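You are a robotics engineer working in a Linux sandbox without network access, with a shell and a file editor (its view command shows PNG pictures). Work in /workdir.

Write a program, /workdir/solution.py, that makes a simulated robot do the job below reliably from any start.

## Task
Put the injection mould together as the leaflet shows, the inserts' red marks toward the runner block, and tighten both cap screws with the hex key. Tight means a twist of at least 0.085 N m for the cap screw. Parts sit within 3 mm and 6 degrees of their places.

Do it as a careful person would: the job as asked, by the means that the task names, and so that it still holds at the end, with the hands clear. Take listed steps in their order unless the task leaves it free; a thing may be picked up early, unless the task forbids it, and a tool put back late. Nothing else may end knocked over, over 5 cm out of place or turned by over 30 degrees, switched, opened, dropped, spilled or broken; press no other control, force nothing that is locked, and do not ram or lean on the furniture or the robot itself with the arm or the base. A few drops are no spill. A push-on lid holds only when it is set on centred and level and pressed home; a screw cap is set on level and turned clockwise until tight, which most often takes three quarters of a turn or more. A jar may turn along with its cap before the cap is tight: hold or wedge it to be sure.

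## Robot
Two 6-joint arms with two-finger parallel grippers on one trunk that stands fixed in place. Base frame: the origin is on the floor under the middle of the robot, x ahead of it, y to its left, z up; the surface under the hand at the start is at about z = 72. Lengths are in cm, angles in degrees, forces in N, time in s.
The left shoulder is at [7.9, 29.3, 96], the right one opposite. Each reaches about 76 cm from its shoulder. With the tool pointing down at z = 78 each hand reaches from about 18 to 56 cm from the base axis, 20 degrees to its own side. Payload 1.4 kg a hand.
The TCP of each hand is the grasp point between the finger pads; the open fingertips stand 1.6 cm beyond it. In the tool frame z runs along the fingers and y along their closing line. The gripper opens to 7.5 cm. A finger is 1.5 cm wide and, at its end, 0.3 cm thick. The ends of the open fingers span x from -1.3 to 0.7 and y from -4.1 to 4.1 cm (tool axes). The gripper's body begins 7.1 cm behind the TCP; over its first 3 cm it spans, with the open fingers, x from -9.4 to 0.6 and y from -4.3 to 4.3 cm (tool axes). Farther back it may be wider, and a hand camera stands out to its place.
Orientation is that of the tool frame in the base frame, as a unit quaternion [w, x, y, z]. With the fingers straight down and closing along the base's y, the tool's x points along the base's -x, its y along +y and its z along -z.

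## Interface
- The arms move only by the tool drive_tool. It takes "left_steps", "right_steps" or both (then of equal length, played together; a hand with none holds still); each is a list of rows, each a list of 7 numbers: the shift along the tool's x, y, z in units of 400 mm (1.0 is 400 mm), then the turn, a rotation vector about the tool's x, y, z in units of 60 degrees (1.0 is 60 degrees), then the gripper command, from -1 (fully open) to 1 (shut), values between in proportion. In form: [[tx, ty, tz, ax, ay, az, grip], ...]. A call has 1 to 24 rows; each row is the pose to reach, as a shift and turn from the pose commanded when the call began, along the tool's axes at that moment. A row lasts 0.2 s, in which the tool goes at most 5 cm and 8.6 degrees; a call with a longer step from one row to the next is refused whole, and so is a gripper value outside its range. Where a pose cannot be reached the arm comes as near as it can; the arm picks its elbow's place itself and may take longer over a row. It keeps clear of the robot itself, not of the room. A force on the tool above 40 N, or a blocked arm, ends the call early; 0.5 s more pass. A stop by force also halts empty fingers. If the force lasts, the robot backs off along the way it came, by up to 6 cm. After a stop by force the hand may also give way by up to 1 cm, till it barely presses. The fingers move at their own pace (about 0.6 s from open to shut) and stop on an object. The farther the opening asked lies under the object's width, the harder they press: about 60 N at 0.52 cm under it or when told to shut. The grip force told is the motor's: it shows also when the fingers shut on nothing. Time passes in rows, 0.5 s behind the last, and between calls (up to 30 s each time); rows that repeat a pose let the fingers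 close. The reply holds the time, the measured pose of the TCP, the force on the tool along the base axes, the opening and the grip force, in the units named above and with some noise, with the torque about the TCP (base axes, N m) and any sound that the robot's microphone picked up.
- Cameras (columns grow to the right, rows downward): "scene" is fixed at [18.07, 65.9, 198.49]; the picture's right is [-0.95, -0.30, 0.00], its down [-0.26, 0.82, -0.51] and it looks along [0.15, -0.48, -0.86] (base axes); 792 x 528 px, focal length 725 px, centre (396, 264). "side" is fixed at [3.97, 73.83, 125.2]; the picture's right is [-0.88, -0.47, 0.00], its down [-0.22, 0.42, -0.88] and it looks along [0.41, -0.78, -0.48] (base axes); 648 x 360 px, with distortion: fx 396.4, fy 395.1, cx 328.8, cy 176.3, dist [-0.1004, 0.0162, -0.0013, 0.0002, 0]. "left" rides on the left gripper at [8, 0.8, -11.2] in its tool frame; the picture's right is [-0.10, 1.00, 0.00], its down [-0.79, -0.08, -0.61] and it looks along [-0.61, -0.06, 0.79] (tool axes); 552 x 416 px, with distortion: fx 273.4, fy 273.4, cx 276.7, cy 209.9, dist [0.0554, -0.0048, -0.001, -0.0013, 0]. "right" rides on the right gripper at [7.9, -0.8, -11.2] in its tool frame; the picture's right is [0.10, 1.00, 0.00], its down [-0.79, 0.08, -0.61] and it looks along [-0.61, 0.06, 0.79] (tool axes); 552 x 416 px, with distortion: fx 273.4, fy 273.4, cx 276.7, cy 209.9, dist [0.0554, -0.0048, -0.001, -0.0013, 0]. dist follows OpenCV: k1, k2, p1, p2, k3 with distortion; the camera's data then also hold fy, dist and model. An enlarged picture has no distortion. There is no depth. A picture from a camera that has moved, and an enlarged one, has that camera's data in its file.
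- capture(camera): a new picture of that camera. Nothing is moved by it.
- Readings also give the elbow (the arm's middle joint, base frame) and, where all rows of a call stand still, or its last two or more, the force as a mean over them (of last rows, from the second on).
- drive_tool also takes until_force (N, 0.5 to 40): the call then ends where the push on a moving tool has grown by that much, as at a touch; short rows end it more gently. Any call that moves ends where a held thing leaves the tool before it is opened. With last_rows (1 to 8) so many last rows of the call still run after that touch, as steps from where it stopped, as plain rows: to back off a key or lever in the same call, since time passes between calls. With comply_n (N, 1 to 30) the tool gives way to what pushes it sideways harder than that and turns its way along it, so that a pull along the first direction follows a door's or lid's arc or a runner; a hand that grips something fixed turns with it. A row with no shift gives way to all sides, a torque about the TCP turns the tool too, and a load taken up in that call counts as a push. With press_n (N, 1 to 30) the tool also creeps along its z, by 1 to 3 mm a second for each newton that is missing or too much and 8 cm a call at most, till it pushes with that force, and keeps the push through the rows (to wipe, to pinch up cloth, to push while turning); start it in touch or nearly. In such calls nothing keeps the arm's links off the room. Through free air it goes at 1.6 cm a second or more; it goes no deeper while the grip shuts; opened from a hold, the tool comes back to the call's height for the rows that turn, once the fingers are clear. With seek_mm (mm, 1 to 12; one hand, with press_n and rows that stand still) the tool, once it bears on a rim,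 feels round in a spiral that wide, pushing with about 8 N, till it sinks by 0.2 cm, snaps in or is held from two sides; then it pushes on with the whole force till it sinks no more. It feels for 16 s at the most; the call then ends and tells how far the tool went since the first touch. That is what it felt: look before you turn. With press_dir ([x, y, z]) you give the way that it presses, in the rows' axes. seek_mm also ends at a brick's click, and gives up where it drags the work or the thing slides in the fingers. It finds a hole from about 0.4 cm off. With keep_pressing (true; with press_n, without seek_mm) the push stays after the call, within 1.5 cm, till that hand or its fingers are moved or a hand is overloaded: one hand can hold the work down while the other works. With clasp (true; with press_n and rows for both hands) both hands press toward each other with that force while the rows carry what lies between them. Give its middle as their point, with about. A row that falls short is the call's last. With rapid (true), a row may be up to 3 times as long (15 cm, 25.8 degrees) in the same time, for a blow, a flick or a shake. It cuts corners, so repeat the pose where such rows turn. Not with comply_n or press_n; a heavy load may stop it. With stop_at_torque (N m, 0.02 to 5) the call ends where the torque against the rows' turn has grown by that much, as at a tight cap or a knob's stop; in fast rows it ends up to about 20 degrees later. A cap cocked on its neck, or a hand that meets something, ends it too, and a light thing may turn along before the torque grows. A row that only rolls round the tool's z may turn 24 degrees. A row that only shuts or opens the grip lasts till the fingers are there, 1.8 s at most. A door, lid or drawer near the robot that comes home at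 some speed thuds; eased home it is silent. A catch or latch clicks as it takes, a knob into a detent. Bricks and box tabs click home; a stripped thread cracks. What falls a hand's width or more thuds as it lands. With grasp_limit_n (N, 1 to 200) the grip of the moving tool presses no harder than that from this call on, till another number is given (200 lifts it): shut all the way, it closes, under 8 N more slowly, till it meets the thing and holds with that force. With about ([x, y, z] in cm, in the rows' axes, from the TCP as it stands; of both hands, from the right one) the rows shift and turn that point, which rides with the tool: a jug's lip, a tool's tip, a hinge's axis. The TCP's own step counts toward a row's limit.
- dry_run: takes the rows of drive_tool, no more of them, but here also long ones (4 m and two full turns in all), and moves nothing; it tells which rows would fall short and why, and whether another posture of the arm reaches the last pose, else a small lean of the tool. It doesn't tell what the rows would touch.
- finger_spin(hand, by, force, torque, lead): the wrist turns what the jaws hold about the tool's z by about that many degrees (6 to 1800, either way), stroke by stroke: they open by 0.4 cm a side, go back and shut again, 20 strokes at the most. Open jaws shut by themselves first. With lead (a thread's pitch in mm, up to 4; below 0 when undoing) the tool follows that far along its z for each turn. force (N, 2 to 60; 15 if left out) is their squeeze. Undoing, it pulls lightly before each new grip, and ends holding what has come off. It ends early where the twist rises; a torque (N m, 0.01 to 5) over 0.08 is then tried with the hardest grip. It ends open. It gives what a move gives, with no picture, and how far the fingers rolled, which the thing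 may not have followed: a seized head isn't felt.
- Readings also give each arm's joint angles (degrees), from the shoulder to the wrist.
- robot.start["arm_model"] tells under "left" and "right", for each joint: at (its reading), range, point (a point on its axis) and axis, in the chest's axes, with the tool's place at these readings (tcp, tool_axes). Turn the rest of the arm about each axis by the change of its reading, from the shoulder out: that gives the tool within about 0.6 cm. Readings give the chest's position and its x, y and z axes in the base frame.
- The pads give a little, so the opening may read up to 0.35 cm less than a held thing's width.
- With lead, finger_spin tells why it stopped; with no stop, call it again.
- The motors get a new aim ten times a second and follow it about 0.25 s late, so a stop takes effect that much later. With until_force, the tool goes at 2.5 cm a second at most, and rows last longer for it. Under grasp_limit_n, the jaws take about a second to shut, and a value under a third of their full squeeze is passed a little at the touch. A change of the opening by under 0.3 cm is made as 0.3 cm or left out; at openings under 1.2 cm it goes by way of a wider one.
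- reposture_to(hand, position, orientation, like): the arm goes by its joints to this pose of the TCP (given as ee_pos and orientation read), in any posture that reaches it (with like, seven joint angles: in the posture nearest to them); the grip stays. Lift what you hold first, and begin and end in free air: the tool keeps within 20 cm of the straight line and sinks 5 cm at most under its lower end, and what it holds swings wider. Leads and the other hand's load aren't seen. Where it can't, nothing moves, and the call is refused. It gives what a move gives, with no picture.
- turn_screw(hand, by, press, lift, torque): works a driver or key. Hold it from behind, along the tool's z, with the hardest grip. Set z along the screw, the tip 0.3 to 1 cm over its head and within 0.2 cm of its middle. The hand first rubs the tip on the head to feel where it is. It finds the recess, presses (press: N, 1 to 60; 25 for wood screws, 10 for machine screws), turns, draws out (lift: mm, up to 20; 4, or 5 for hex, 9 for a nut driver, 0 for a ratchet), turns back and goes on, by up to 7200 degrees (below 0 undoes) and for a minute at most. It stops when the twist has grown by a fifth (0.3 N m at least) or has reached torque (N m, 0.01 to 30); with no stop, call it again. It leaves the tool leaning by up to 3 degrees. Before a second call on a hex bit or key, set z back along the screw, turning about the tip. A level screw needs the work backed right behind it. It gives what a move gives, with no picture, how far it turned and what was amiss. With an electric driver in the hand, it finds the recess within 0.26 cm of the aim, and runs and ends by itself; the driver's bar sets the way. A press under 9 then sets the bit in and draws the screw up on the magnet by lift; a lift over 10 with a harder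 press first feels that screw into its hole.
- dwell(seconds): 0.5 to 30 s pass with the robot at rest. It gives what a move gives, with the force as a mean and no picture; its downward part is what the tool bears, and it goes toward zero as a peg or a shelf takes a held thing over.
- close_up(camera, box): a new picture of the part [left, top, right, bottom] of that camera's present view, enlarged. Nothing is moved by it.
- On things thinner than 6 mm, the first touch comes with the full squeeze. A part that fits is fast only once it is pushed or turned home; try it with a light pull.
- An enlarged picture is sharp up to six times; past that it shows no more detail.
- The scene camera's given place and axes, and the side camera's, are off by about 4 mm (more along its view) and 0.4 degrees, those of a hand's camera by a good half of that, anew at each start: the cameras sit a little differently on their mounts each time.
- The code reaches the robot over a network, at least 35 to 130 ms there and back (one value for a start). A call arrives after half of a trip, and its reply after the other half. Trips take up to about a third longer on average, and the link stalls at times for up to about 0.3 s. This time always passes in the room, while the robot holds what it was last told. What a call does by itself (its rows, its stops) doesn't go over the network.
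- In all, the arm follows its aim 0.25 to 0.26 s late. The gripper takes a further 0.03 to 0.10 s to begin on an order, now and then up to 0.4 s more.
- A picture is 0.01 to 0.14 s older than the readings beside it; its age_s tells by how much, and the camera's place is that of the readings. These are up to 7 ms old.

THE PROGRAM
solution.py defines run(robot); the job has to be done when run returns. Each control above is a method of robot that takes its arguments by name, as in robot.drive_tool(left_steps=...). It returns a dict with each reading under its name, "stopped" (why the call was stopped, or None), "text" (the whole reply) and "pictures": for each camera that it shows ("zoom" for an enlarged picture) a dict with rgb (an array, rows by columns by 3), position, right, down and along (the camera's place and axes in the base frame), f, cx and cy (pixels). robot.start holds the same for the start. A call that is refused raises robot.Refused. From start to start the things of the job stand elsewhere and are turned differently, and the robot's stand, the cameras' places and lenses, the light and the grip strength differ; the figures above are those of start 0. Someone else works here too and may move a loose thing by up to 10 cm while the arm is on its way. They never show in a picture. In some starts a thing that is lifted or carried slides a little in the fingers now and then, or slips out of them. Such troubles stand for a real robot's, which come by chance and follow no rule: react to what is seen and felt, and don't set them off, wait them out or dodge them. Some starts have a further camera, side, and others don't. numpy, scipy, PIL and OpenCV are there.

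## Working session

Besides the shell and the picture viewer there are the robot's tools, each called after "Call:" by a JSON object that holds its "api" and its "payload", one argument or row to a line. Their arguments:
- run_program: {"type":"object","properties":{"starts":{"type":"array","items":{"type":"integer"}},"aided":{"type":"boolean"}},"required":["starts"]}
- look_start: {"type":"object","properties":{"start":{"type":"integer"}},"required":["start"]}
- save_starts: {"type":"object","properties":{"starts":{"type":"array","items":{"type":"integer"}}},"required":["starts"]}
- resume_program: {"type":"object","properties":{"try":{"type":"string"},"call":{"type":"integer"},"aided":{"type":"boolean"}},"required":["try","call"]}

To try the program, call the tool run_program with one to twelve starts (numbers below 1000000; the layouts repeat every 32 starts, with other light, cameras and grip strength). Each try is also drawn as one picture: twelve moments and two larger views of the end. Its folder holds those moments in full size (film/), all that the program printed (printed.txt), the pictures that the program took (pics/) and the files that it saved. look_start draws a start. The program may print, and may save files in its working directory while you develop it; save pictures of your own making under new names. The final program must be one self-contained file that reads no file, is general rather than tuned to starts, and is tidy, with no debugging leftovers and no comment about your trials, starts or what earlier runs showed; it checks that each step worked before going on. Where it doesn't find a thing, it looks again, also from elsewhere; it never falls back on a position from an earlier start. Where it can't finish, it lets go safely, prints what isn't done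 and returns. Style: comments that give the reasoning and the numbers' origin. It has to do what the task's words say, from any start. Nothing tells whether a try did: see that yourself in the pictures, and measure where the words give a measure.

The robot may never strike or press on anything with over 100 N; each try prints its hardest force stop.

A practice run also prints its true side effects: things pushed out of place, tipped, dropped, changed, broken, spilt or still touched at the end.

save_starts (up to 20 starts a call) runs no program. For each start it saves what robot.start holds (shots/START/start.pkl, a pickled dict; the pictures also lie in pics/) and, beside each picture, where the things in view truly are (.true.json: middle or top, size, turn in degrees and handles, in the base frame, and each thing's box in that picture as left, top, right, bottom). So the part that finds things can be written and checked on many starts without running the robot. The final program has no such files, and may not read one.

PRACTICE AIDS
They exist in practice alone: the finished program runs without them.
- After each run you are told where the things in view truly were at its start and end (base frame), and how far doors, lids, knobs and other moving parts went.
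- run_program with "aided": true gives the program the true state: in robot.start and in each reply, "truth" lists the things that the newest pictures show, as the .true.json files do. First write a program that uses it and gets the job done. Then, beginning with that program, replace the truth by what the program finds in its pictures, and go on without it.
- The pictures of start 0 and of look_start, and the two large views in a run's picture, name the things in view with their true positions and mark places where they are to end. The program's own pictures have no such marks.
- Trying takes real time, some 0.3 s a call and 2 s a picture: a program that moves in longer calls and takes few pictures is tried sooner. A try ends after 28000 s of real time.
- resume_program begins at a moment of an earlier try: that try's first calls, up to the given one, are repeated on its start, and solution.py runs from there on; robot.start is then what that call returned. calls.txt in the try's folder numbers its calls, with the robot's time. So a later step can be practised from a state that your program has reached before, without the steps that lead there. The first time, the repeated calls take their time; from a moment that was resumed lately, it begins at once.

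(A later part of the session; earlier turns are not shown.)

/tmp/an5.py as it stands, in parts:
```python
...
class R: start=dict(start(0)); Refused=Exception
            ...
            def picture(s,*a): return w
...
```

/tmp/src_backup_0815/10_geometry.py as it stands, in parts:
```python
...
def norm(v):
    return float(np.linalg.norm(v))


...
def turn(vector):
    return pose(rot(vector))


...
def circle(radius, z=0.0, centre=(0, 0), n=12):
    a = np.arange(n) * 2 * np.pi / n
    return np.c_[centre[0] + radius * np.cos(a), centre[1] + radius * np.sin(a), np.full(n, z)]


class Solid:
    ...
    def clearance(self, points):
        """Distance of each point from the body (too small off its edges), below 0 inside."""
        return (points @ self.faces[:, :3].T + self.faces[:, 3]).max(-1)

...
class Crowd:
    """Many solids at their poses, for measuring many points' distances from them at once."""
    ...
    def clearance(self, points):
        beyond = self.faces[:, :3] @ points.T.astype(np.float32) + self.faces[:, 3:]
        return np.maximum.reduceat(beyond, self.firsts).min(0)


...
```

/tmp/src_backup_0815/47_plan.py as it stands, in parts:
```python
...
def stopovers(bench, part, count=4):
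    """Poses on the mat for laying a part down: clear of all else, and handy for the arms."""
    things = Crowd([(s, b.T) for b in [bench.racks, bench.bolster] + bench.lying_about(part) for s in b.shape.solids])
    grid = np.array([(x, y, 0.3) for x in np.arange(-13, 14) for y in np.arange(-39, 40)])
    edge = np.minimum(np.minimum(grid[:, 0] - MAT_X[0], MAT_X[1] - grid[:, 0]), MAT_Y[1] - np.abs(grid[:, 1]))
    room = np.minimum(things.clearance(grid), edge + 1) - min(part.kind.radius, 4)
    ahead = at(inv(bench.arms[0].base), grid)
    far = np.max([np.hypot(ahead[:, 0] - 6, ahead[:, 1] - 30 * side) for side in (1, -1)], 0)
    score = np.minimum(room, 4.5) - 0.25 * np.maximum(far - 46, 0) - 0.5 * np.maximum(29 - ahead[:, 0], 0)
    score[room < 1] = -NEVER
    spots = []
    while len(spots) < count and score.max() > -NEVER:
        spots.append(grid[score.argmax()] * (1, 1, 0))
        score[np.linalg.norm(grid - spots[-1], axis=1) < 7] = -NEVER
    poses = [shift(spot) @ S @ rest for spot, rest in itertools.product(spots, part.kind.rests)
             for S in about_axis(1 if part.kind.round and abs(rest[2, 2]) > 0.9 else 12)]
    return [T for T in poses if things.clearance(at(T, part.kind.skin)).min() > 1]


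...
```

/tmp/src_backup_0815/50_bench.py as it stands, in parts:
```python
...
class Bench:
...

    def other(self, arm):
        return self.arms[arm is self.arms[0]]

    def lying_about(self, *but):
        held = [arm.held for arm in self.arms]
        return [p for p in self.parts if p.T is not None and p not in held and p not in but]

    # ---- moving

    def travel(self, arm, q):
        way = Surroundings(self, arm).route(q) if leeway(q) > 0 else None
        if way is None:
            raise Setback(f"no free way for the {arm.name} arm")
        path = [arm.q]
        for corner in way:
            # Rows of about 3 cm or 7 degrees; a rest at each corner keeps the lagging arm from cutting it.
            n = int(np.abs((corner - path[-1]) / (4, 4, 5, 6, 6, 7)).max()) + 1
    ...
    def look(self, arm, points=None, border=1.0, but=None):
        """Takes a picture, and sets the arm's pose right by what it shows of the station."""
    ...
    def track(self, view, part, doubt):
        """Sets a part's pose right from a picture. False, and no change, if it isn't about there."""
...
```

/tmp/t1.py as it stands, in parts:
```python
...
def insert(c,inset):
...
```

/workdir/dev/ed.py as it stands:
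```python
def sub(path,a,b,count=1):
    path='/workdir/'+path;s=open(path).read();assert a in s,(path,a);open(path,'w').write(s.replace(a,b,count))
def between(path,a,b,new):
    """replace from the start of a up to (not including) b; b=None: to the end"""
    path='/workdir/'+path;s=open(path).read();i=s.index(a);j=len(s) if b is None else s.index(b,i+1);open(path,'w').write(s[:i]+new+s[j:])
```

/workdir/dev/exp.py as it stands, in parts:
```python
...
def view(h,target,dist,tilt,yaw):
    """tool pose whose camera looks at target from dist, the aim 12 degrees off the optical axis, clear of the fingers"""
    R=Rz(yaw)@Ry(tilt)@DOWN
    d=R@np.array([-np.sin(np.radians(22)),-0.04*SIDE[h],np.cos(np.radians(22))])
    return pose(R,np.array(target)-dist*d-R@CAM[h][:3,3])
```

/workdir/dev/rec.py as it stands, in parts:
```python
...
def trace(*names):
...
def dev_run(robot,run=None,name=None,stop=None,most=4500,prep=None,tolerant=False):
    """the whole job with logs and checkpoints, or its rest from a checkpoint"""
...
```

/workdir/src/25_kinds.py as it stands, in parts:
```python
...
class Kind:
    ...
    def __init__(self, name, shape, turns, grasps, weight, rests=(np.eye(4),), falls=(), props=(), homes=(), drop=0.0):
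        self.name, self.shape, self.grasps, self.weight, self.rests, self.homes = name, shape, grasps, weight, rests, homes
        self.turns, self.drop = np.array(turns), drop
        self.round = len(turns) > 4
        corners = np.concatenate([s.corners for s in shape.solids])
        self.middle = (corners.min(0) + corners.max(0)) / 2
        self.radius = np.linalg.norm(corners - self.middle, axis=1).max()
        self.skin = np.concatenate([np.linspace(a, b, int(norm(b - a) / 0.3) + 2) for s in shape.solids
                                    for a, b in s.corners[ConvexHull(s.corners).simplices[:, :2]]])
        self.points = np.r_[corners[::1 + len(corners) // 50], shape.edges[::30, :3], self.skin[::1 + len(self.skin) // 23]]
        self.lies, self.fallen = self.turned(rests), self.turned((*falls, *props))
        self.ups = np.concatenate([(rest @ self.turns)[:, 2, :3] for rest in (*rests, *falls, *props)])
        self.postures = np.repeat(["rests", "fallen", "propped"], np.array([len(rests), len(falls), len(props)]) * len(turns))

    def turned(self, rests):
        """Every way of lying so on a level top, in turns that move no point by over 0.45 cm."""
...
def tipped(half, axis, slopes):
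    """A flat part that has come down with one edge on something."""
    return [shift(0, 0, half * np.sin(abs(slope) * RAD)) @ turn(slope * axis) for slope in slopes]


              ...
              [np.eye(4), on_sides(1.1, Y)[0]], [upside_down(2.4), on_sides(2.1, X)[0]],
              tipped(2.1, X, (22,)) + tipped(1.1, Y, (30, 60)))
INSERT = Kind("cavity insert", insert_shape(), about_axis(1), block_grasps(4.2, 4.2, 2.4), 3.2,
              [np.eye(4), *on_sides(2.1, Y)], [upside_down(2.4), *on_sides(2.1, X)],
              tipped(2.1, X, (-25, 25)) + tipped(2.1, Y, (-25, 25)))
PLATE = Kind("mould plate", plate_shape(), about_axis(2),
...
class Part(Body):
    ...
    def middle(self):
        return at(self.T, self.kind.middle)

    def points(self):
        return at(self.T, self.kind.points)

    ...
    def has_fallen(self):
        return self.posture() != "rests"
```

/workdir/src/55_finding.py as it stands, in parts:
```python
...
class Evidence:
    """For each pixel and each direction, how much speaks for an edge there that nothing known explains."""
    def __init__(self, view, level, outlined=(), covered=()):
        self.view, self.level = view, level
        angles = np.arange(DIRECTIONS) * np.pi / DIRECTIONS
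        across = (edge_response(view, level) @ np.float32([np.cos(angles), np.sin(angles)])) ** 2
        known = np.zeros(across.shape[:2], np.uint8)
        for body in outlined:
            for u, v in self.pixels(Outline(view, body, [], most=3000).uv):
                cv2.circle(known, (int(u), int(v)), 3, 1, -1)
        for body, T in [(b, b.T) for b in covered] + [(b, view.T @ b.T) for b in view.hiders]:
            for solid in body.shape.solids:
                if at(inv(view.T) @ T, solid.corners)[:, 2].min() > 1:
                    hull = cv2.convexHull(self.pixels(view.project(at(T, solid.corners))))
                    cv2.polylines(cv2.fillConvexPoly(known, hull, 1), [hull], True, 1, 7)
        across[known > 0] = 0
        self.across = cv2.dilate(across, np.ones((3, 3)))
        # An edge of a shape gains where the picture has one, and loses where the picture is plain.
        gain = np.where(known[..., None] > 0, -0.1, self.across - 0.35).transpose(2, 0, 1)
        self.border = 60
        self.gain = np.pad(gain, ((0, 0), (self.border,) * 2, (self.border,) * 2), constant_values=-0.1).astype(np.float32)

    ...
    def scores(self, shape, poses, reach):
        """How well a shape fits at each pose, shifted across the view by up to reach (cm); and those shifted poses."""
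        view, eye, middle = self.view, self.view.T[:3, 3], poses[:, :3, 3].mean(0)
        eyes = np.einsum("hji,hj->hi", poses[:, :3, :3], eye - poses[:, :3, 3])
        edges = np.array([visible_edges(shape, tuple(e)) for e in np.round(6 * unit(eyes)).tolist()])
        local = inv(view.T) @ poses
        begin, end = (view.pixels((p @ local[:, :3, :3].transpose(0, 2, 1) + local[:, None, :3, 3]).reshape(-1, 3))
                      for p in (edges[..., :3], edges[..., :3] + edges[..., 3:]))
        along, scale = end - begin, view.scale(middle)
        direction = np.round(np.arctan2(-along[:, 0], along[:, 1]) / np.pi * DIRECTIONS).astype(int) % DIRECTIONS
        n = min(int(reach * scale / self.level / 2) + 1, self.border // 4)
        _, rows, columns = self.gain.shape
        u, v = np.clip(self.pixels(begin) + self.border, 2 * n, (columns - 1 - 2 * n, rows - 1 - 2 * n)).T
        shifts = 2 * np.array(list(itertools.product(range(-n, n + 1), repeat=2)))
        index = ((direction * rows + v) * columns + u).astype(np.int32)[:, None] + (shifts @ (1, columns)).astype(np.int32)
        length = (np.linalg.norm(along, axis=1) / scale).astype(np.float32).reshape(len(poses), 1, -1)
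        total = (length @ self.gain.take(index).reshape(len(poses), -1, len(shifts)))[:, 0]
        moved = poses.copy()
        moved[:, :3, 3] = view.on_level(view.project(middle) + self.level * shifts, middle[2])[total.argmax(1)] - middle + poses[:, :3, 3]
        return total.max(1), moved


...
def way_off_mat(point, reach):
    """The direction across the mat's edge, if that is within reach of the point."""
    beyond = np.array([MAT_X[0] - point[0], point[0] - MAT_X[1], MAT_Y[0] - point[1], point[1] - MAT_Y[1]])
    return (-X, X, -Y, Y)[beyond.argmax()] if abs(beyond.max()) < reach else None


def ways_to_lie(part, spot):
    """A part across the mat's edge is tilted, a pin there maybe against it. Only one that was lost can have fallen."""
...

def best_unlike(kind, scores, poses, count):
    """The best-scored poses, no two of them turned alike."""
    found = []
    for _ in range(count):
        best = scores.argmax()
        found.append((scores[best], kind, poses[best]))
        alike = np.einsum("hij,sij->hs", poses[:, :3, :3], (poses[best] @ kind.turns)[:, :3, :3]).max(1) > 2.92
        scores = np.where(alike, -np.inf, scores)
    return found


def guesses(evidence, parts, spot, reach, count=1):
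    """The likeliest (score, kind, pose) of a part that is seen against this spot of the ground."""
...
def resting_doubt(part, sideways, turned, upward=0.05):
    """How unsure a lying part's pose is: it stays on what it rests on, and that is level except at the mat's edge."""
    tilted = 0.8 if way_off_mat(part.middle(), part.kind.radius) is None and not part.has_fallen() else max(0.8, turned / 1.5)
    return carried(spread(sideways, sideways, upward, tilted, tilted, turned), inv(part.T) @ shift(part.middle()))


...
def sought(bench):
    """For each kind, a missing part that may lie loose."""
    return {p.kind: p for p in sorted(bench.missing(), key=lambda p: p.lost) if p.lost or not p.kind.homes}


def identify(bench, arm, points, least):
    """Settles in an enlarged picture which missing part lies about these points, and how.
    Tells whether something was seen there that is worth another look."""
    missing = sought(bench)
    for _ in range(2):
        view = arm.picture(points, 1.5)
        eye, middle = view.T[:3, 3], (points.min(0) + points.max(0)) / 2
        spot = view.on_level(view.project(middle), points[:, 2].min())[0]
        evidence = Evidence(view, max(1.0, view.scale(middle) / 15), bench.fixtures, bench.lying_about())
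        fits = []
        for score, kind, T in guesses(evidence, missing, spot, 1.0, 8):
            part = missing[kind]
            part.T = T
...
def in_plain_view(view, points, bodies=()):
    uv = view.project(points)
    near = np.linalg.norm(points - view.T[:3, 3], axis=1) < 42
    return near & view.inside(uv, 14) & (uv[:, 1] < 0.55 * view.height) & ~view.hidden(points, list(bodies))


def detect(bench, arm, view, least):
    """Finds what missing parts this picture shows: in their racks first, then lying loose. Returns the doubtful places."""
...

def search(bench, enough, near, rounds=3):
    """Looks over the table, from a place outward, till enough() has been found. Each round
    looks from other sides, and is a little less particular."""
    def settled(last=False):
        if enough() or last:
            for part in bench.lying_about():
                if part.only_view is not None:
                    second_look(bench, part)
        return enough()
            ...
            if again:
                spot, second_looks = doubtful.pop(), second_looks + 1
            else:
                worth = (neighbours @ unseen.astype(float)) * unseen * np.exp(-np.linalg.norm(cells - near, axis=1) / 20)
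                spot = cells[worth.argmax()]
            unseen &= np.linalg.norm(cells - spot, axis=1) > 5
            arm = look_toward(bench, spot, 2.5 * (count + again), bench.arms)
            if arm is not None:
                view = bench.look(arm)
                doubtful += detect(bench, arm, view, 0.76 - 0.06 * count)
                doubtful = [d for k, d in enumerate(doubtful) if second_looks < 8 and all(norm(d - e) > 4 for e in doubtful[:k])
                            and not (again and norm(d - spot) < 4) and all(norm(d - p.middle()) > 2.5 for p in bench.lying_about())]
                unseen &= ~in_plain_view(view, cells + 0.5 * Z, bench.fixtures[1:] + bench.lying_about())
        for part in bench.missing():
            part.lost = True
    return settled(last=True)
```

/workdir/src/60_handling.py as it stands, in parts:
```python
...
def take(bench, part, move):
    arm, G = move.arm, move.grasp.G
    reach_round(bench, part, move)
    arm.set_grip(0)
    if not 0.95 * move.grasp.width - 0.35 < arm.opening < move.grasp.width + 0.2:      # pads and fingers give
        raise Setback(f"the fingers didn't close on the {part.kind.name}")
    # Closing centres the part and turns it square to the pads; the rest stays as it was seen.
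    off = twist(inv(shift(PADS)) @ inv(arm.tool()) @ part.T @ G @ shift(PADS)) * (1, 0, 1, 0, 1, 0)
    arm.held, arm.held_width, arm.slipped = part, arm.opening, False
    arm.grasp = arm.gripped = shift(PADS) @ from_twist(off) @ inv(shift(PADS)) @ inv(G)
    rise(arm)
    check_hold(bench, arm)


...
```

View /tmp/a.png

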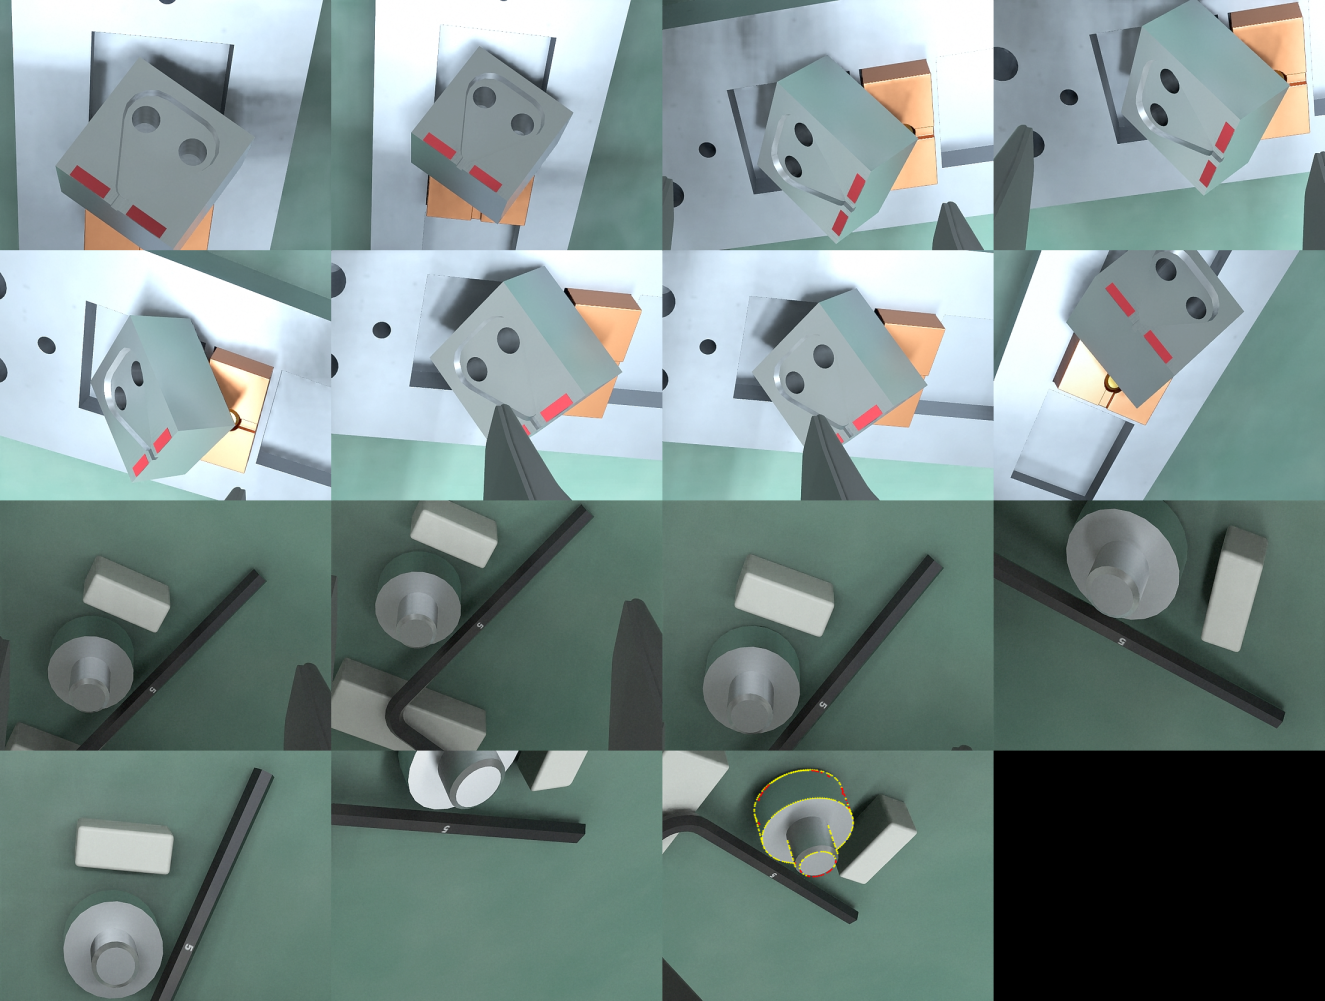

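```bash
cd /workdir && ./p - <<'E'
from ed import *
f='src/25_kinds.py'
sub(f,"self.lies, self.fallen = self.turned(rests), self.turned((*falls, *props))","self.lies, self.fallen, self.propped = map(self.turned, (rests, falls, props))")
sub(f,"tipped(2.1, X, (22,)) + tipped(1.1, Y, (30, 60)))","[T for axis in circle(1.0, n=8)[:4] for T in tipped(1.8, axis, (27,))] + tipped(1.1, Y, (60,)))")
sub(f,"tipped(2.1, X, (-25, 25)) + tipped(2.1, Y, (-25, 25)))","[T for axis in circle(1.0, n=8) for T in tipped(2.4, axis, (25,))])")
f='src/55_finding.py'
sub(f,"""        self.view, self.level = view, level
""","""        self.view, self.level = view, level
        self.things = Crowd([(s, b.T) for b in [*outlined[1:], *covered] for s in b.shape.solids] or [(box(*[(99, 100)] * 3), np.eye(4))])
""")
E
grep -n "Evidence(" src/*.py; grep -n "ways_to_lie\|guesses(" src/*.py
```

```text
src/55_finding.py:84:        evidence, found = Evidence(view, 2), []
src/55_finding.py:224:        evidence = Evidence(view, max(1.0, view.scale(middle) / 15), bench.fixtures, bench.lying_about())
src/55_finding.py:265:    evidence = Evidence(view, 1, bench.fixtures, bench.lying_about() + [bench.leaflet])
src/55_finding.py:326:        evidence = [Evidence(v, max(1.0, v.scale(middle) / 15), bench.fixtures, others) for v in views]
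src/55_finding.py:119:def ways_to_lie(part, spot):
src/55_finding.py:140:def guesses(evidence, parts, spot, reach, count=1):
src/55_finding.py:144:        poses = ways_to_lie(part, spot)
src/55_finding.py:226:        for score, kind, T in guesses(evidence, missing, spot, 1.0, 8):
src/55_finding.py:268:    found = [g for spot in spots[evidence.has_corners(spots, 1.8)] for g in guesses(evidence, missing, spot, 1.1)]
src/55_finding.py:327:        turned = ways_to_lie(part, middle)
```

```bash
cd /workdir && ./p - <<'E'
from ed import *
f='src/55_finding.py'
sub(f,"""        self.things = Crowd([(s, b.T) for b in [*outlined[1:], *covered] for s in b.shape.solids] or [(box(*[(99, 100)] * 3), np.eye(4))])
""","")
sub('src/50_bench.py',"""    # ---- moving
""","""    def things(self, *but):
        return Crowd([(s, b.T) for b in [self.racks, self.bolster] + self.lying_about(*but) for s in b.shape.solids])

    # ---- moving
""")
sub('src/47_plan.py',"    things = Crowd([(s, b.T) for b in [bench.racks, bench.bolster] + bench.lying_about(part) for s in b.shape.solids])\n","    things = bench.things(part)\n")
between(f,'def ways_to_lie(','def best_unlike(','''def ways_to_lie(part, spot, things):
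    """A part across the mat's edge is tilted, a pin there maybe against it. Only one that was lost
    can have fallen over, or lean on one of the things."""
    kind = part.kind
    lies, outward = np.r_[kind.lies, kind.fallen] if part.lost else kind.lies, way_off_mat(spot, min(kind.radius, 6) + 1)
    tilts = (0, 4, 8, 13) if kind is PLATE else (-16, 0, 9, 18, 30) if kind.radius < 2 else (0, 9, 18)
    ways = [lies] if outward is None else [turn(tilt * np.cross(Z, outward)) @ lies for tilt in tilts]
    if part.lost and things.clearance(spot[None])[0] < kind.radius + 1:
        ways.append(kind.propped)
    return np.concatenate(ways)


''')
sub(f,"def guesses(evidence, parts, spot, reach, count=1):","def guesses(evidence, parts, things, spot, reach, count=1):")
sub(f,"        poses = ways_to_lie(part, spot)\n","        poses = ways_to_lie(part, spot, things)\n")
sub(f,"guesses(evidence, missing, spot, 1.0, 8)","guesses(evidence, missing, bench.things(), spot, 1.0, 8)")
sub(f,"guesses(evidence, missing, spot, 1.1)]","guesses(evidence, missing, things, spot, 1.1)]")
sub(f,"""    missing = sought(bench)
    evidence = Evidence(view, 1,""","""    missing, things = sought(bench), bench.things()
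    evidence = Evidence(view, 1,""")
sub(f,"turned = ways_to_lie(part, middle)","turned = ways_to_lie(part, middle, bench.things(part))")
between(f,"        index = ((direction * rows + v)","        moved = poses.copy()","""        index = ((direction * rows + v) * columns + u).reshape(len(poses), -1, 1)
        length = (np.linalg.norm(along, axis=1) / scale).astype(np.float32).reshape(len(poses), 1, -1)
        # Some poses at a time: all at once could take gigabytes.
        total = np.concatenate([length[k:k + 40] @ self.gain.take(index[k:k + 40] + shifts @ (1, columns))
                                for k in range(0, len(poses), 40)])[:, 0]
""")
sub(f,"""tilted = 0.8 if way_off_mat(part.middle(), part.kind.radius) is None and not part.has_fallen() else""","""tilted = 0.8 if way_off_mat(part.middle(), part.kind.radius) is None and not part.lost else""")
sub(f,"""    \"\"\"How unsure a lying part's pose is: it stays on what it rests on, and that is level except at the mat's edge.\"\"\"""","""    \"\"\"How unsure a lying part's pose is: it stays on what it rests on. That is level, except at the mat's edge or after a fall.\"\"\"""")
sub(f,"""def search(bench, enough, near, rounds=3):""",'''def forget_moved(bench, arm, view):
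    """What falls may knock other loose parts aside, and is overlooked where they are thought to be."""
    for part in bench.lying_about():
        if not part.fitted and in_plain_view(view, part.points(), bench.lying_about(part)).all():
            if not bench.track(arm.picture(part.points()), part, resting_doubt(part, 0.1, 2)):
                part.T, part.lost = None, True


def search(bench, enough, near, rounds=3):''')
sub(f,"""                view = bench.look(arm)
                doubtful += detect(""","""                view = bench.look(arm)
                if count and view.located:
                    forget_moved(bench, arm, view)
                doubtful += detect(""")
E
sed -n 38,58p src/55_finding.py; ./p /tmp/an5.py
```

```text
            best = self.across[max(v - n, 0):v + n + 1, max(u - n, 0):u + n + 1].max((0, 1), initial=0)
            found.append(np.minimum(best, np.roll(best, DIRECTIONS // 2)).max() > 0.42)
        return np.array(found, bool)

    def scores(self, shape, poses, reach):
        """How well a shape fits at each pose, shifted across the view by up to reach (cm); and those shifted poses."""
        view, eye, middle = self.view, self.view.T[:3, 3], poses[:, :3, 3].mean(0)
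        eyes = np.einsum("hji,hj->hi", poses[:, :3, :3], eye - poses[:, :3, 3])
        edges = np.array([visible_edges(shape, tuple(e)) for e in np.round(6 * unit(eyes)).tolist()])
        local = inv(view.T) @ poses
        begin, end = (view.pixels((p @ local[:, :3, :3].transpose(0, 2, 1) + local[:, None, :3, 3]).reshape(-1, 3))
                      for p in (edges[..., :3], edges[..., :3] + edges[..., 3:]))
        along, scale = end - begin, view.scale(middle)
        direction = np.round(np.arctan2(-along[:, 0], along[:, 1]) / np.pi * DIRECTIONS).astype(int) % DIRECTIONS
        n = min(int(reach * scale / self.level / 2) + 1, self.border // 4)
        _, rows, columns = self.gain.shape
        u, v = np.clip(self.pixels(begin) + self.border, 2 * n, (columns - 1 - 2 * n, rows - 1 - 2 * n)).T
        shifts = 2 * np.array(list(itertools.product(range(-n, n + 1), repeat=2)))
        index = ((direction * rows + v) * columns + u).reshape(len(poses), -1, 1)
        length = (np.linalg.norm(along, axis=1) / scale).astype(np.float32).reshape(len(poses), 1, -1)
        # Some poses at a time: all at once could take gigabytes.
1655 False (array([-0.02, -2.36,  4.4 ]), array([-0.6 , -0.37,  0.71]), np.str_('propped')) 0.4 133
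1693 False (array([-0.03, -2.37,  4.4 ]), array([-0.6 , -0.37,  0.71]), np.str_('propped')) 0.2 141
1875 False None 0.2 142
1883 False None 0.2 147
1919 False None 0.2 152
1969 False None 0.2 155
1975 False None 0.2 160
2008 False None 0.2 165
2284 False None 0.2 165
2313 False None 0.1 165
2350 False None 0.3 165
2972 False None 0.1 165
3602 True None 0.2 166
4989 False None 0.3 171
6053 False (array([ -0.44, -29.04,   1.29]), array([-0., -0., -1.]), np.str_('fallen')) 0.2 175
```

```bash
cd /workdir && ./p - <<'E'
from ed import *
sub('src/60_handling.py',"arm.held, arm.held_width, arm.slipped = part, arm.opening, False","arm.held, arm.held_width, arm.slipped, part.lost = part, arm.opening, False, False")
E
cat src/65_screws.py; cat dev/build.py
```

```text
# ---------------------------------------------------------------- running the screws down and tightening them

THREAD = 360 * (SCREW_START - SCREW_HOME) / 0.1       # degrees to go, at a pitch of 1 mm
LIGHT_GRIP = 9       # N; the pads then slip on a screw's head at about 0.035 N m, well under "tight"


def recess_angle(bench, view, screw):
    """Sets a screw's place right, and tells the heading of the flats in its recess, or None if they don't show. The
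    recess's far walls and floor have edges in six directions, so the picture's slopes are averaged sixfold."""
    height = screw.T[2, 3]       # this is known better than a picture tells it
    if not bench.track(view, screw, spread(0.08, 0.08, 0.2, 0.3, 0.3, 1)):
        return None
    top = at(screw.T, SCREW_LENGTH * Z)
    screw.T = shift(*view.on_level(view.project(top), height + SCREW_LENGTH)[0, :2], height)
    x, y = np.meshgrid(*[np.linspace(-0.4, 0.4, 65)] * 2)
    grid = np.dstack([x, y, 0 * x])
    grey = view.sample(view.project(top + grid.reshape(-1, 3)).reshape(65, 65, 2)).mean(2)
    slope = np.dstack(np.gradient(cv2.GaussianBlur(grey, (0, 0), 1.2))) @ (1j, 1)
    far = grid @ unit((top - view.T[:3, 3]) * (1, 1, 0)) > -0.05
    weight = np.abs(slope) ** 2 * far * (np.hypot(x, y) < 0.26)
    mean = (weight * np.exp(6j * np.angle(slope))).sum() / (weight.sum() + 1e-9)
    return np.angle(mean) / RAD / 6 if abs(mean) > 0.25 else None


def clockwise_turns(bench, arm, T, G, every=1):
    """The longest run of turns of the pose T about its z, 5 degrees apart and clockwise, in which
    the tool at G is within reach and the arm is clear of all. It begins at one of every so many."""
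    turns = np.array([T @ turn(angle * Z) for angle in range(240, -181, -5)])
    around, spare = Surroundings(bench, arm, alone=True), np.array([4, 4, 1.5, 4, 4, 4])
    free = [(np.abs(q - (LOWEST + HIGHEST) / 2) < (HIGHEST - LOWEST) / 2 - spare).all() and q[2] > 36
            and min(around.room(arm.joints(raised(tool, 2)), 1.0, load=False)) > 0.5
            for tool, q in zip(turns @ G, arm.joints(turns @ G))] + [False]
    return max((turns[k:free.index(False, k)] for k in range(0, len(turns), every)), key=len)


def odd_steps(most):
    """How many 5-degree steps make the longest odd multiple of 30 degrees that is no more than so many."""
    return int(most - 6) // 12 * 12 + 6


def finger_stroke(bench, arm, screw):
    """The tool's poses for one stroke, the fingertips just over the plate. A far screw needs a leaning hand.
    A stroke is an odd multiple of 30 degrees, so that the hexagon shows whether the screw has followed."""
    best = []
    for lean in (0, 15, 25, 35):
        G = Grasp(1.0, 0.18 + 0.3 * np.sin(lean * RAD), (0.3 if lean else 0.05, 0, 1.6), lean=-lean).G
        turns = clockwise_turns(bench, arm, shift(*screw.T[:2, 3], PLATE_TOP), G)
        count = odd_steps(len(turns) - 1) + 1
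        if count > len(best):
            best = turns[(len(turns) - count) // 2:][:count] @ G
    if len(best) == 0:
        raise Setback("a cap screw is out of reach")
    return best


def look_into(bench, arm, screw, tool):
    """Brings the hand over a screw, and tells the heading of its flats."""
    try:
        bench.go(arm, raised(tool, 2.5))
    except Setback as setback:
        print(setback)
        return None
    bench.look_at_mould(arm)
    return recess_angle(bench, arm.picture(screw.points()), screw)


def twirl(bench, arm, screw, stroke, force):
    """One stroke of the fingers on a screw's head. False if they didn't get hold of it."""
    def locate():
        bench.look(arm, at(screw.T, circle(0.5, SCREW_LENGTH)), 3.0)
    held = False
    try:
        if norm(arm.miss(raised(stroke[0], 2.5), PADS)[:3]) > 2:
            return False
        close_in(arm, lambda: raised(stroke[0], 1.3), locate, 0.25, 0.5)
        close_in(arm, lambda: stroke[0], locate, 0.3, 0.13)
        arm.set_grip(0, grasp_limit_n=force)
        arm.drive([arm.q] * 2)
        held = abs(arm.opening - 0.95) < 0.2
        if held:
            arm.follow(arm.joints(stroke[1:]))
    except Setback as setback:
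        print(setback)
    arm.set_grip(2.0, grasp_limit_n=200)
    rise(arm, 2.5)
    return held


def run_down(bench):
    """Turns both screws in with the fingertips, and leaves the last 35 to 95 degrees to the key. They stand beyond
    the inserts that carry the plate, so one that got far ahead would lever it up: the one behind is turned next."""
    arm, screws = bench.arms[1], [p for p in bench.parts if p.kind is SCREW]
    strokes = {screw: finger_stroke(bench, arm, screw) for screw in screws}
    turned, hitches, last = dict.fromkeys(screws, 0), dict.fromkeys(screws, 0), dict.fromkeys(screws, (None, 0))
    arm.set_grip(2.0)
    while screws:
        screw = min(screws, key=turned.get)
        flats, (before, asked) = look_into(bench, arm, screw, strokes[screw][0]), last[screw]
        lost = 0 if None in (flats, before) else wrap(flats - before + asked, 60)
        stuck = abs(lost) > 20
        turned[screw] -= asked if stuck else lost
        hitches[screw] += stuck
        screw.T = shift(*screw.T[:2, 3], SCREW_START - turned[screw] / 3600)
        steps = odd_steps(min(len(strokes[screw]) - 1, (THREAD - 35 - turned[screw]) / 5))
        if steps < 0 or (stuck and turned[screw] > THREAD - 300):
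            screws.remove(screw)
        elif hitches[screw] > 5:
            raise Setback("a cap screw doesn't run down")
        elif twirl(bench, arm, screw, strokes[screw][:steps + 1], LIGHT_GRIP + 3 * hitches[screw]):
            last[screw] = flats, 5 * steps
            turned[screw] += 5 * steps
        else:
            last[screw] = None, 0
            hitches[screw] += 1


def key_thickness(bench, arm):
    """How much thicker than its shape the held key looks. The camera looks between the jaws,
    so this grows by 0.04 cm as the hexagon rolls onto its corners there."""
    view = arm.picture(at(arm.tool() @ arm.grasp, [0 * Z, 3.5 * Z]), 0.3)
    if not bench.measure_grasp(arm, view):
        raise Setback("the hex key isn't held as it should be")
    return 2 * view.outlines[0].swell / view.scale(arm.held.T[:3, 3])


def draw_key_out(arm, head):
    """A key that is wound up binds in the recess. It is turned back by its play of 5 degrees, and shaken out."""
    for back in (5.0, 1.5, 1.0):
        slide(arm, turn_about(head, rot(back * Z)) @ arm.tool())
        path = arm.line(raised(arm.tool(), 1.3), 0.12)
        aims = path + np.sign(path[-1] - arm.q) * arm.friction() * (0, 1, 1, 0, 0, 0)
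        arm.drive([*shaken(arm, aims, np.full(len(aims), 0.1)), aims[-1]])
        if (arm.tool() @ arm.grasp)[2, 3] > head[2] + 0.2:
            return rise(arm, 1.5)
    raise Setback("the hex key is stuck in a screw")


def work_key(bench, arm, screw, flats):
    """Turns a screw in with the held key, stroke by stroke, till the key rolls in the jaws. The arm can't feel
    so small a twist, but the hardest grip gives way at about 0.23 N m, over twice "tight", and that shows.
    Returns the heading that the screw's flats would have if the key had not rolled."""
    head, thin, narrow = at(screw.T, SCREW_LENGTH * Z), None, arm.opening
    for _ in range(8):
        floor = pose(rot(wrap(flats - 30, 60) * Z), head - RECESS_DEPTH * Z)
        turns = clockwise_turns(bench, arm, floor, inv(arm.grasp), 12)
        if len(turns) < 5:
            raise Setback("a cap screw is out of the key's reach")
        bench.go(arm, raised(turns[0], 2) @ inv(arm.grasp))
        check_hold(bench, arm)
        if arm.slipped:       # the picture doesn't tell whether it has slid or swung, so it has to be taken anew
            raise Setback("the hex key has moved in the fingers")
        bench.look(arm)
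        seat(bench, arm, turns[0], [RECESS_DEPTH])
        if norm(arm.held.T[:2, 3] - head[:2]) > 0.45:
            raise Setback("the hex key has missed the screw")
        thin, rolled = key_thickness(bench, arm) if thin is None else thin, 0
        pressed = raised(arm.tool(), -0.6)       # by about 2.5 N
        for step in range(1, len(turns)):
            arm.follow([arm.joints(turn_about(head, rot(-5 * step * Z)) @ pressed)])
            wider = abs(key_thickness(bench, arm) - thin) > 0.022 or arm.opening - narrow > 0.03
            rolled = rolled + 1 if wider else 0
            if rolled == 2:
                break
        flats = heading(arm.held.T[:3, 0]) + 30
        draw_key_out(arm, head)
        if rolled:
            return flats
    raise Setback("a cap screw doesn't get tight")
import glob
parts=[open(f).read().strip('\n') for f in sorted(glob.glob('/workdir/src/*.py'))]
open('/workdir/solution.py','w').write('\n\n\n'.join(parts)+'\n')
```

```bash
cd /workdir; ls; wc -l src/*.py; cat dev/build.py; cat solution.py; free -m
```

```text
dev
p
pics
runs
shots
solution.py
src
start0
    13 src/00_head.py
   226 src/10_geometry.py
   167 src/20_shapes.py
   166 src/25_kinds.py
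   243 src/30_vision.py
   291 src/40_arm.py
    91 src/45_room.py
   110 src/47_plan.py
   138 src/50_bench.py
   396 src/55_finding.py
   265 src/60_handling.py
   168 src/65_screws.py
   202 src/70_job.py
  2476 total
import glob
parts=[open(f).read().strip('\n') for f in sorted(glob.glob('/workdir/src/*.py'))]
open('/workdir/solution.py','w').write('\n\n\n'.join(parts)+'\n')
import sys
sys.path.insert(0,'/workdir/dev')
import rec
rec.trace('take','lay_down','seat','line_up','try_rim','press_down','recover','search','second_look','put_aside','seen_in_mould','twirl','work_key')
P={'sprue bush':1,'locating ring':.8,'mould plate':.8,'core pin':.25,'guide pillar':.3,'brass sprue pin':.5,'runner block':.6,'cavity insert':.4,'cap screw':.4}
rec.drop_test(lambda p,rng: rng.random()<P.get(p.kind.name,0),rec.start_number())
def run(robot): rec.dev_run(robot,most=4000,stop=19,tolerant=True)
               total        used        free      shared  buff/cache   available
Mem:            3984         423        3088          13         768        3561
Swap:              0           0           0
```

```bash
cd /workdir; cp -r src /tmp/src_backup_1120; cat > solution.py <<'E'
import sys
sys.path.insert(0,'/workdir/dev')
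import rec
rec.trace('take','lay_down','seat','line_up','try_rim','press_down','recover','search','second_look','put_aside','seen_in_mould','twirl','work_key')
def run(robot): rec.dev_run(robot,most=2900)
E
cat dev/rec.py | head -150; cat dev/rep.sh
```

```text
# dev: helpers for experiments on the robot
from lib import *
import lib,os,types
def truth_origin(robot):
    b=[t for t in robot.start['truth'] if t['name']=='brass sprue pin'][0]['centre'];return np.array([b[0]-2,b[1]-25.1,72.8])
from t_plan import truth_parts,KINDS
_log=open('log.txt','w',buffering=1) if '/runs/' in os.getcwd() else sys.stdout
def log(*a): print(*a,file=_log)
EVENTS=[];SEEN=set()
def _print(*a):
    if a and isinstance(a[0],Exception) and not isinstance(a[0],Setback): a=(crash(),)
    log('PRINT',*a);EVENTS.append(' '.join(map(str,a)))
lib.print=_print
class Counted:
    """robot proxy: counts calls"""
    def __init__(s,robot,n=0): s.r=robot;s.n=n;s.start=robot.start;s.Refused=robot.Refused;s.time=0;s.most=1e9
    def __getattr__(s,name):
        f=getattr(s.r,name)
        def g(**k):
            assert s.n<s.most,'call limit'
            r=f(**k);s.n+=1;s.time=r.get('time',s.time);s.last=r
            if r.get('stopped'): log('    STOP',name,r['stopped'])
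            odd=[l for l in r.get('text','').split('\n') if l and not l.startswith(('time','left_','right_','chest')) and 'of its own' not in l]
            odd=[l for l in odd if l[:25] not in SEEN or any(w in l.lower() for w in('crack','thud','click','hear','sound'))]
            for l in odd: SEEN.add(l[:25]);log('    TEXT',s.n,l[:200])
            return r
        return g
_n=[0];VIEWS=[];MOVES=[]
def snap(view,tag,extra=(),**meta):
    os.makedirs('dbg',exist_ok=True);_n[0]+=1
    im=draw(view,list(getattr(view,'outlines',[]))+list(extra));cv2.putText(im,f'{_n[0]} {tag}',(4,im.shape[0]-6),0,.45,(0,255,0),1,cv2.LINE_AA)
    cv2.imwrite(f'dbg/{_n[0]:04d}_{tag.split()[0]}.jpg',im)
    if meta: VIEWS.append(dict(n=_n[0],T=view.T,call=getattr(view,'call',None),hiders=[h.T for h in view.hiders],**meta))
def _patch():
    look,track,jerk,follow,picture=Bench.look,Bench.track,Arm.jerk,Arm.follow,Arm.picture
    def picture2(arm,*a,**k):
        v=picture(arm,*a,**k);v.call=arm.robot.n;v.opening=arm.opening;v.arm=arm.name;return v
    def look2(b,arm,*a,**k):
        p=arm.tool()@shift(0,0,2);v=look(b,arm,*a,**k);v.look_outlines=getattr(v,'outlines',[]);v.outlines=[]
        n=sum(len(o.uv) for o in v.look_outlines);g=sum(o.good.sum() for o in v.look_outlines if hasattr(o,'good'))
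        if not a: snap(v,f'look {v.located}',v.look_outlines,kind=None,ok=v.located,opening=arm.opening)
        log(f'  look {"" if a else "#%d"%_n[0]} {arm.name} t={b.robot.time} ok={v.located} {g}/{n}',twist(inv(p)@arm.tool()@shift(0,0,2)))
        return v
    def track2(b,view,part,doubt,*a,**k):
        T=part.T;ok=track(b,view,part,doubt,*a,**k);d=twist(inv(T)@part.T)
        snap(view,f'track {part.kind.name} {ok} {part.match:.2f}',getattr(view,'look_outlines',[]),kind=part.kind.name,P=part.T,ok=ok,match=part.match,opening=getattr(view,'opening',0),held=any(a.held is part for a in b.arms))
        log(f'  track #{_n[0]} {part.kind.name} {ok} {part.match:.2f}/{part.seen}',d);return ok
    def jerk2(a,change):
        q=a.q;jerk(a,change);log('    jerk',change[-3:],'->',a.q-q)
    def follow2(a,path,**k):
        q=a.q;ff=np.sign(np.array(list(path))[-1]-q)*a.friction();r=follow(a,path,**k);path=np.array(list(path));t=a.tool(path[-1])
        MOVES.append((a.name,a.held.kind.name if a.held else None,q,path,a.q,0,ff-a.sag(a.q)))
        log('    follow',len(path),path[-1]-q,'err',a.q-path[-1],'tip',(a.tool()[:3,3]-t[:3,3]));return r
    Bench.look,Bench.track,Arm.jerk,Arm.follow,Arm.picture=look2,track2,jerk2,follow2,picture2
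_patch()
def finish():
    pickle.dump(MOVES,open('moves.pkl','wb'));pickle.dump(VIEWS,open('views.pkl','wb'))
def aided_bench(robot):
    O=truth_origin(robot);b=Bench(Counted(robot))
    for a in b.arms: a.base=shift(-O)
    b.parts=truth_parts(robot.start['truth'],O)
    for p in b.parts:
        if p.kind is BRASS: p.T=shift(2,25.1,.4)
        if p.kind is PILLAR: p.T=shift(*min(PILLAR_RACK_HOLES,key=lambda h:abs(h[1]-p.T[1,3])),.4)
        if p.kind is BUSH: p.T=shift(-7.5,-30.5,1.17)
    for a in b.arms: b.park(a)
    for a in b.arms: log('mount',b.measure_mount(a),twist(a.mount));b.look(a)
    b.O=O;return b,O
def checkpoint(b,name):
    """state without robot, kinds by name"""
    arms=[{k:(b.parts.index(v) if k=='held' and v is not None else v) for k,v in a.__dict__.items() if k!='robot'} for a in b.arms]
    parts=[{**{k:v for k,v in p.__dict__.items() if k not in('shape','kind','only_view')},'kind':p.kind.name} for p in b.parts]
    pickle.dump(dict(arms=arms,parts=parts,n=b.robot.n,O=getattr(b,'O',None)),open(f'cp_{name}.pkl','wb'));log('CHECKPOINT',name,'call',b.robot.n)
def restore(robot,run,name,strict=True):
    d=pickle.load(open(f'/workdir/runs/{run}/cp_{name}.pkl','rb'));c=Counted(robot,d['n']);c.start=start(0);b=Bench(c);b.O=d['O']
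    kinds={k.name:k for k in lib.__dict__.values() if isinstance(k,Kind)}
    b.parts=[]
    for p in d['parts']:
        q=Part(kinds[p.pop('kind')]);q.__dict__.update(p);b.parts.append(q)
    for a,s in zip(b.arms,d['arms']):
        a.__dict__.update(s)
        if a.held is not None: a.held=b.parts[a.held]
        if '/runs/' in os.getcwd():
            q=a.q;a.read(robot.start);a.aim=a.aim if strict else None;assert not strict or np.abs(a.q-q).max()<3,('replay differs',a.q-q)
    c.time=robot.start['time']
    return b
def trace(*names):
    for n in names:
        def w(fn,n):
            def g(*a,**k):
                log('>',n,*[x.kind.name for x in a if isinstance(x,Part)]);r=fn(*a,**k)
                arm=[x for x in a if isinstance(x,Arm)]
                if arm and arm[0].held is not None: T=arm[0].tool()@arm[0].grasp;log('<',n,T[:3,3],rotvec(swing(Z,T[:3,2]))[:2],round(heading(T[:3,0]),1),arm[0].reply[arm[0].name+'_force'],'t',arm[0].reply['time'])
                return r
            return g
        f=w(getattr(lib,n),n);setattr(lib,n,f);globals()[n]=f
_cert=lib.certainty
def _cert2(b,v,p):
    c=_cert(b,v,p);log(f'    certainty {p.kind.name} {c:.2f} match {p.match:.2f}',p.middle());return c
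lib.certainty=_cert2
def compare(b,i):
    """found parts against the saved truth of this layout"""
    O=origin(i%32)+[0,0,72.8];out=[]
    for p in b.lying_about():
        tr=[t for t in truth(i%32) if t['name']==p.kind.name and 'centre' in t]
        if not tr or p.kind is KEY: continue
        t=min(tr,key=lambda t:norm(np.array(t['centre'])-O-p.middle()));d=p.middle()-(np.array(t['centre'])-O);tilt=angle_between(Z,p.T[:3,2])
        if p.kind.round and p.kind not in(SCREW,BUSH,RING): tilt=min(tilt,180-tilt);t['tilt']=min(t['tilt'],180-t['tilt'])
        yaw=wrap(heading(p.T[:3,0])-t['yaw']) if p.kind is INSERT else 0
        log('PART',p.kind.name,p.middle(),d,round(tilt),t['tilt'],round(yaw))
        if norm(d)>.6 or abs(tilt-t['tilt'])>8 or abs(yaw)>8: out.append(f"{p.kind.name} off {d} tilt {tilt:.0f}/{t['tilt']} yaw {yaw:.0f}")
    return out
def start_number():
    return int(os.getcwd().split('start')[-1].split('_')[0])
def crash():
    import traceback;t=traceback.format_exc();log(t);return 'CRASH '+' | '.join(l.strip() for l in t.splitlines()[-4:] if '^^' not in l)
def limit(b,n): b.robot.most=b.robot.n+n

def dev_run(robot,run=None,name=None,stop=None,most=4500,prep=None,tolerant=False):
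    """the whole job with logs and checkpoints, or its rest from a checkpoint"""
    b=restore(robot,run,name,prep is None) if run else Bench(Counted(robot));limit(b,most);out=''
    if prep: prep(b)
    if 'truth' in robot.start and not run: b.O=truth_origin(robot)
    def wrapped(k,step):
        def f():
            log('=== STEP',k,step[0],'t',b.robot.time,'call',b.robot.n,'cpu',round(time.process_time()));step[1]()
            if k==0: EVENTS.extend(compare(b,start_number()))
            checkpoint(b,str(k))
        return step[0],f,step[2] and not (tolerant and k not in (0,3,4,13))
    steps=[wrapped(k,s) for k,s in enumerate(work_plan(b))][int(name)+1 if run else 0:stop]
    try: work_through(b,steps)
    except Exception: out=crash()
    finally: finish();log('END t',b.robot.time,'cpu',time.process_time());E=[e for e in EVENTS if 'slipped out' not in e and 'screw off' not in e];print(out,[e[:60] for e in E[:5]+E[5:][-2:]],len(E),len(EVENTS))
_pm=lib.plan_moves
def _pm2(b,p,*a):
    m=_pm(b,p,*a);log('PLAN',p.kind.name,p.middle(),None if m is None else [(x.arm.name,p.kind.grasps.index(x.grasp),round(angle_between(-Z,(x.begin@x.approach)[:3,2])),x.opening,x.end[:3,3],'skew' if not np.allclose(x.approach,x.grasp.G) else '') for x in m]);return m
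lib.plan_moves=_pm2
def _tr(r): return [(t['centre'],t['yaw']) for t in r.get('truth',[]) if t['name']=='cap screw']
_kt,_li=lib.key_thickness,lib.look_into
def _kt2(b,a):
    w=_kt(b,a);T=a.held.T;log('KEY',round(heading(T[:3,0]),1),T[:3,3],'open',a.opening,'w %.3f'%w,(a.aim-a.q)[3:],_tr(b.robot.last));return w
def _li2(b,a,s,t):
    f=_li(b,a,s,t);log('FLATS',s.T[:3,3],f,_tr(b.robot.last));return f
lib.key_thickness,lib.look_into=_kt2,_li2

def drop_test(choose,seed=0):
    """dev only: opens the fingers for a moment in the first long carry of the chosen parts, to practise the recovery"""
    rng=np.random.default_rng(seed);done=set();travel,call=Bench.travel,Arm.call;armed={}
    def travel2(b,arm,q):
        p=arm.held
#!/bin/bash
# summary of a batch: rep.sh 040
for d in /workdir/runs/$1_start*; do echo "## ${d##*start} $(grep -E '^END' $d/log.txt | cut -c1-22) calls $(wc -l < $d/calls.txt) survey $(grep -m1 'STEP 1 ' $d/log.txt | awk '{print $(NF-4)}')"; grep -E "^(=== STEP|PRINT|    STOP|    TEXT.*(heard|leant|reach))" $d/log.txt | awk '/^===/{s=$3;next} {sub(/^PRINT /,""); sub(/^ +/,""); print "   ["s"] " substr($0,1,90)}' | uniq -c | sed 's/^ *1 /  /;s/^ *\([0-9]\+\) /  \1x/' | head -${2:-12}; done
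```

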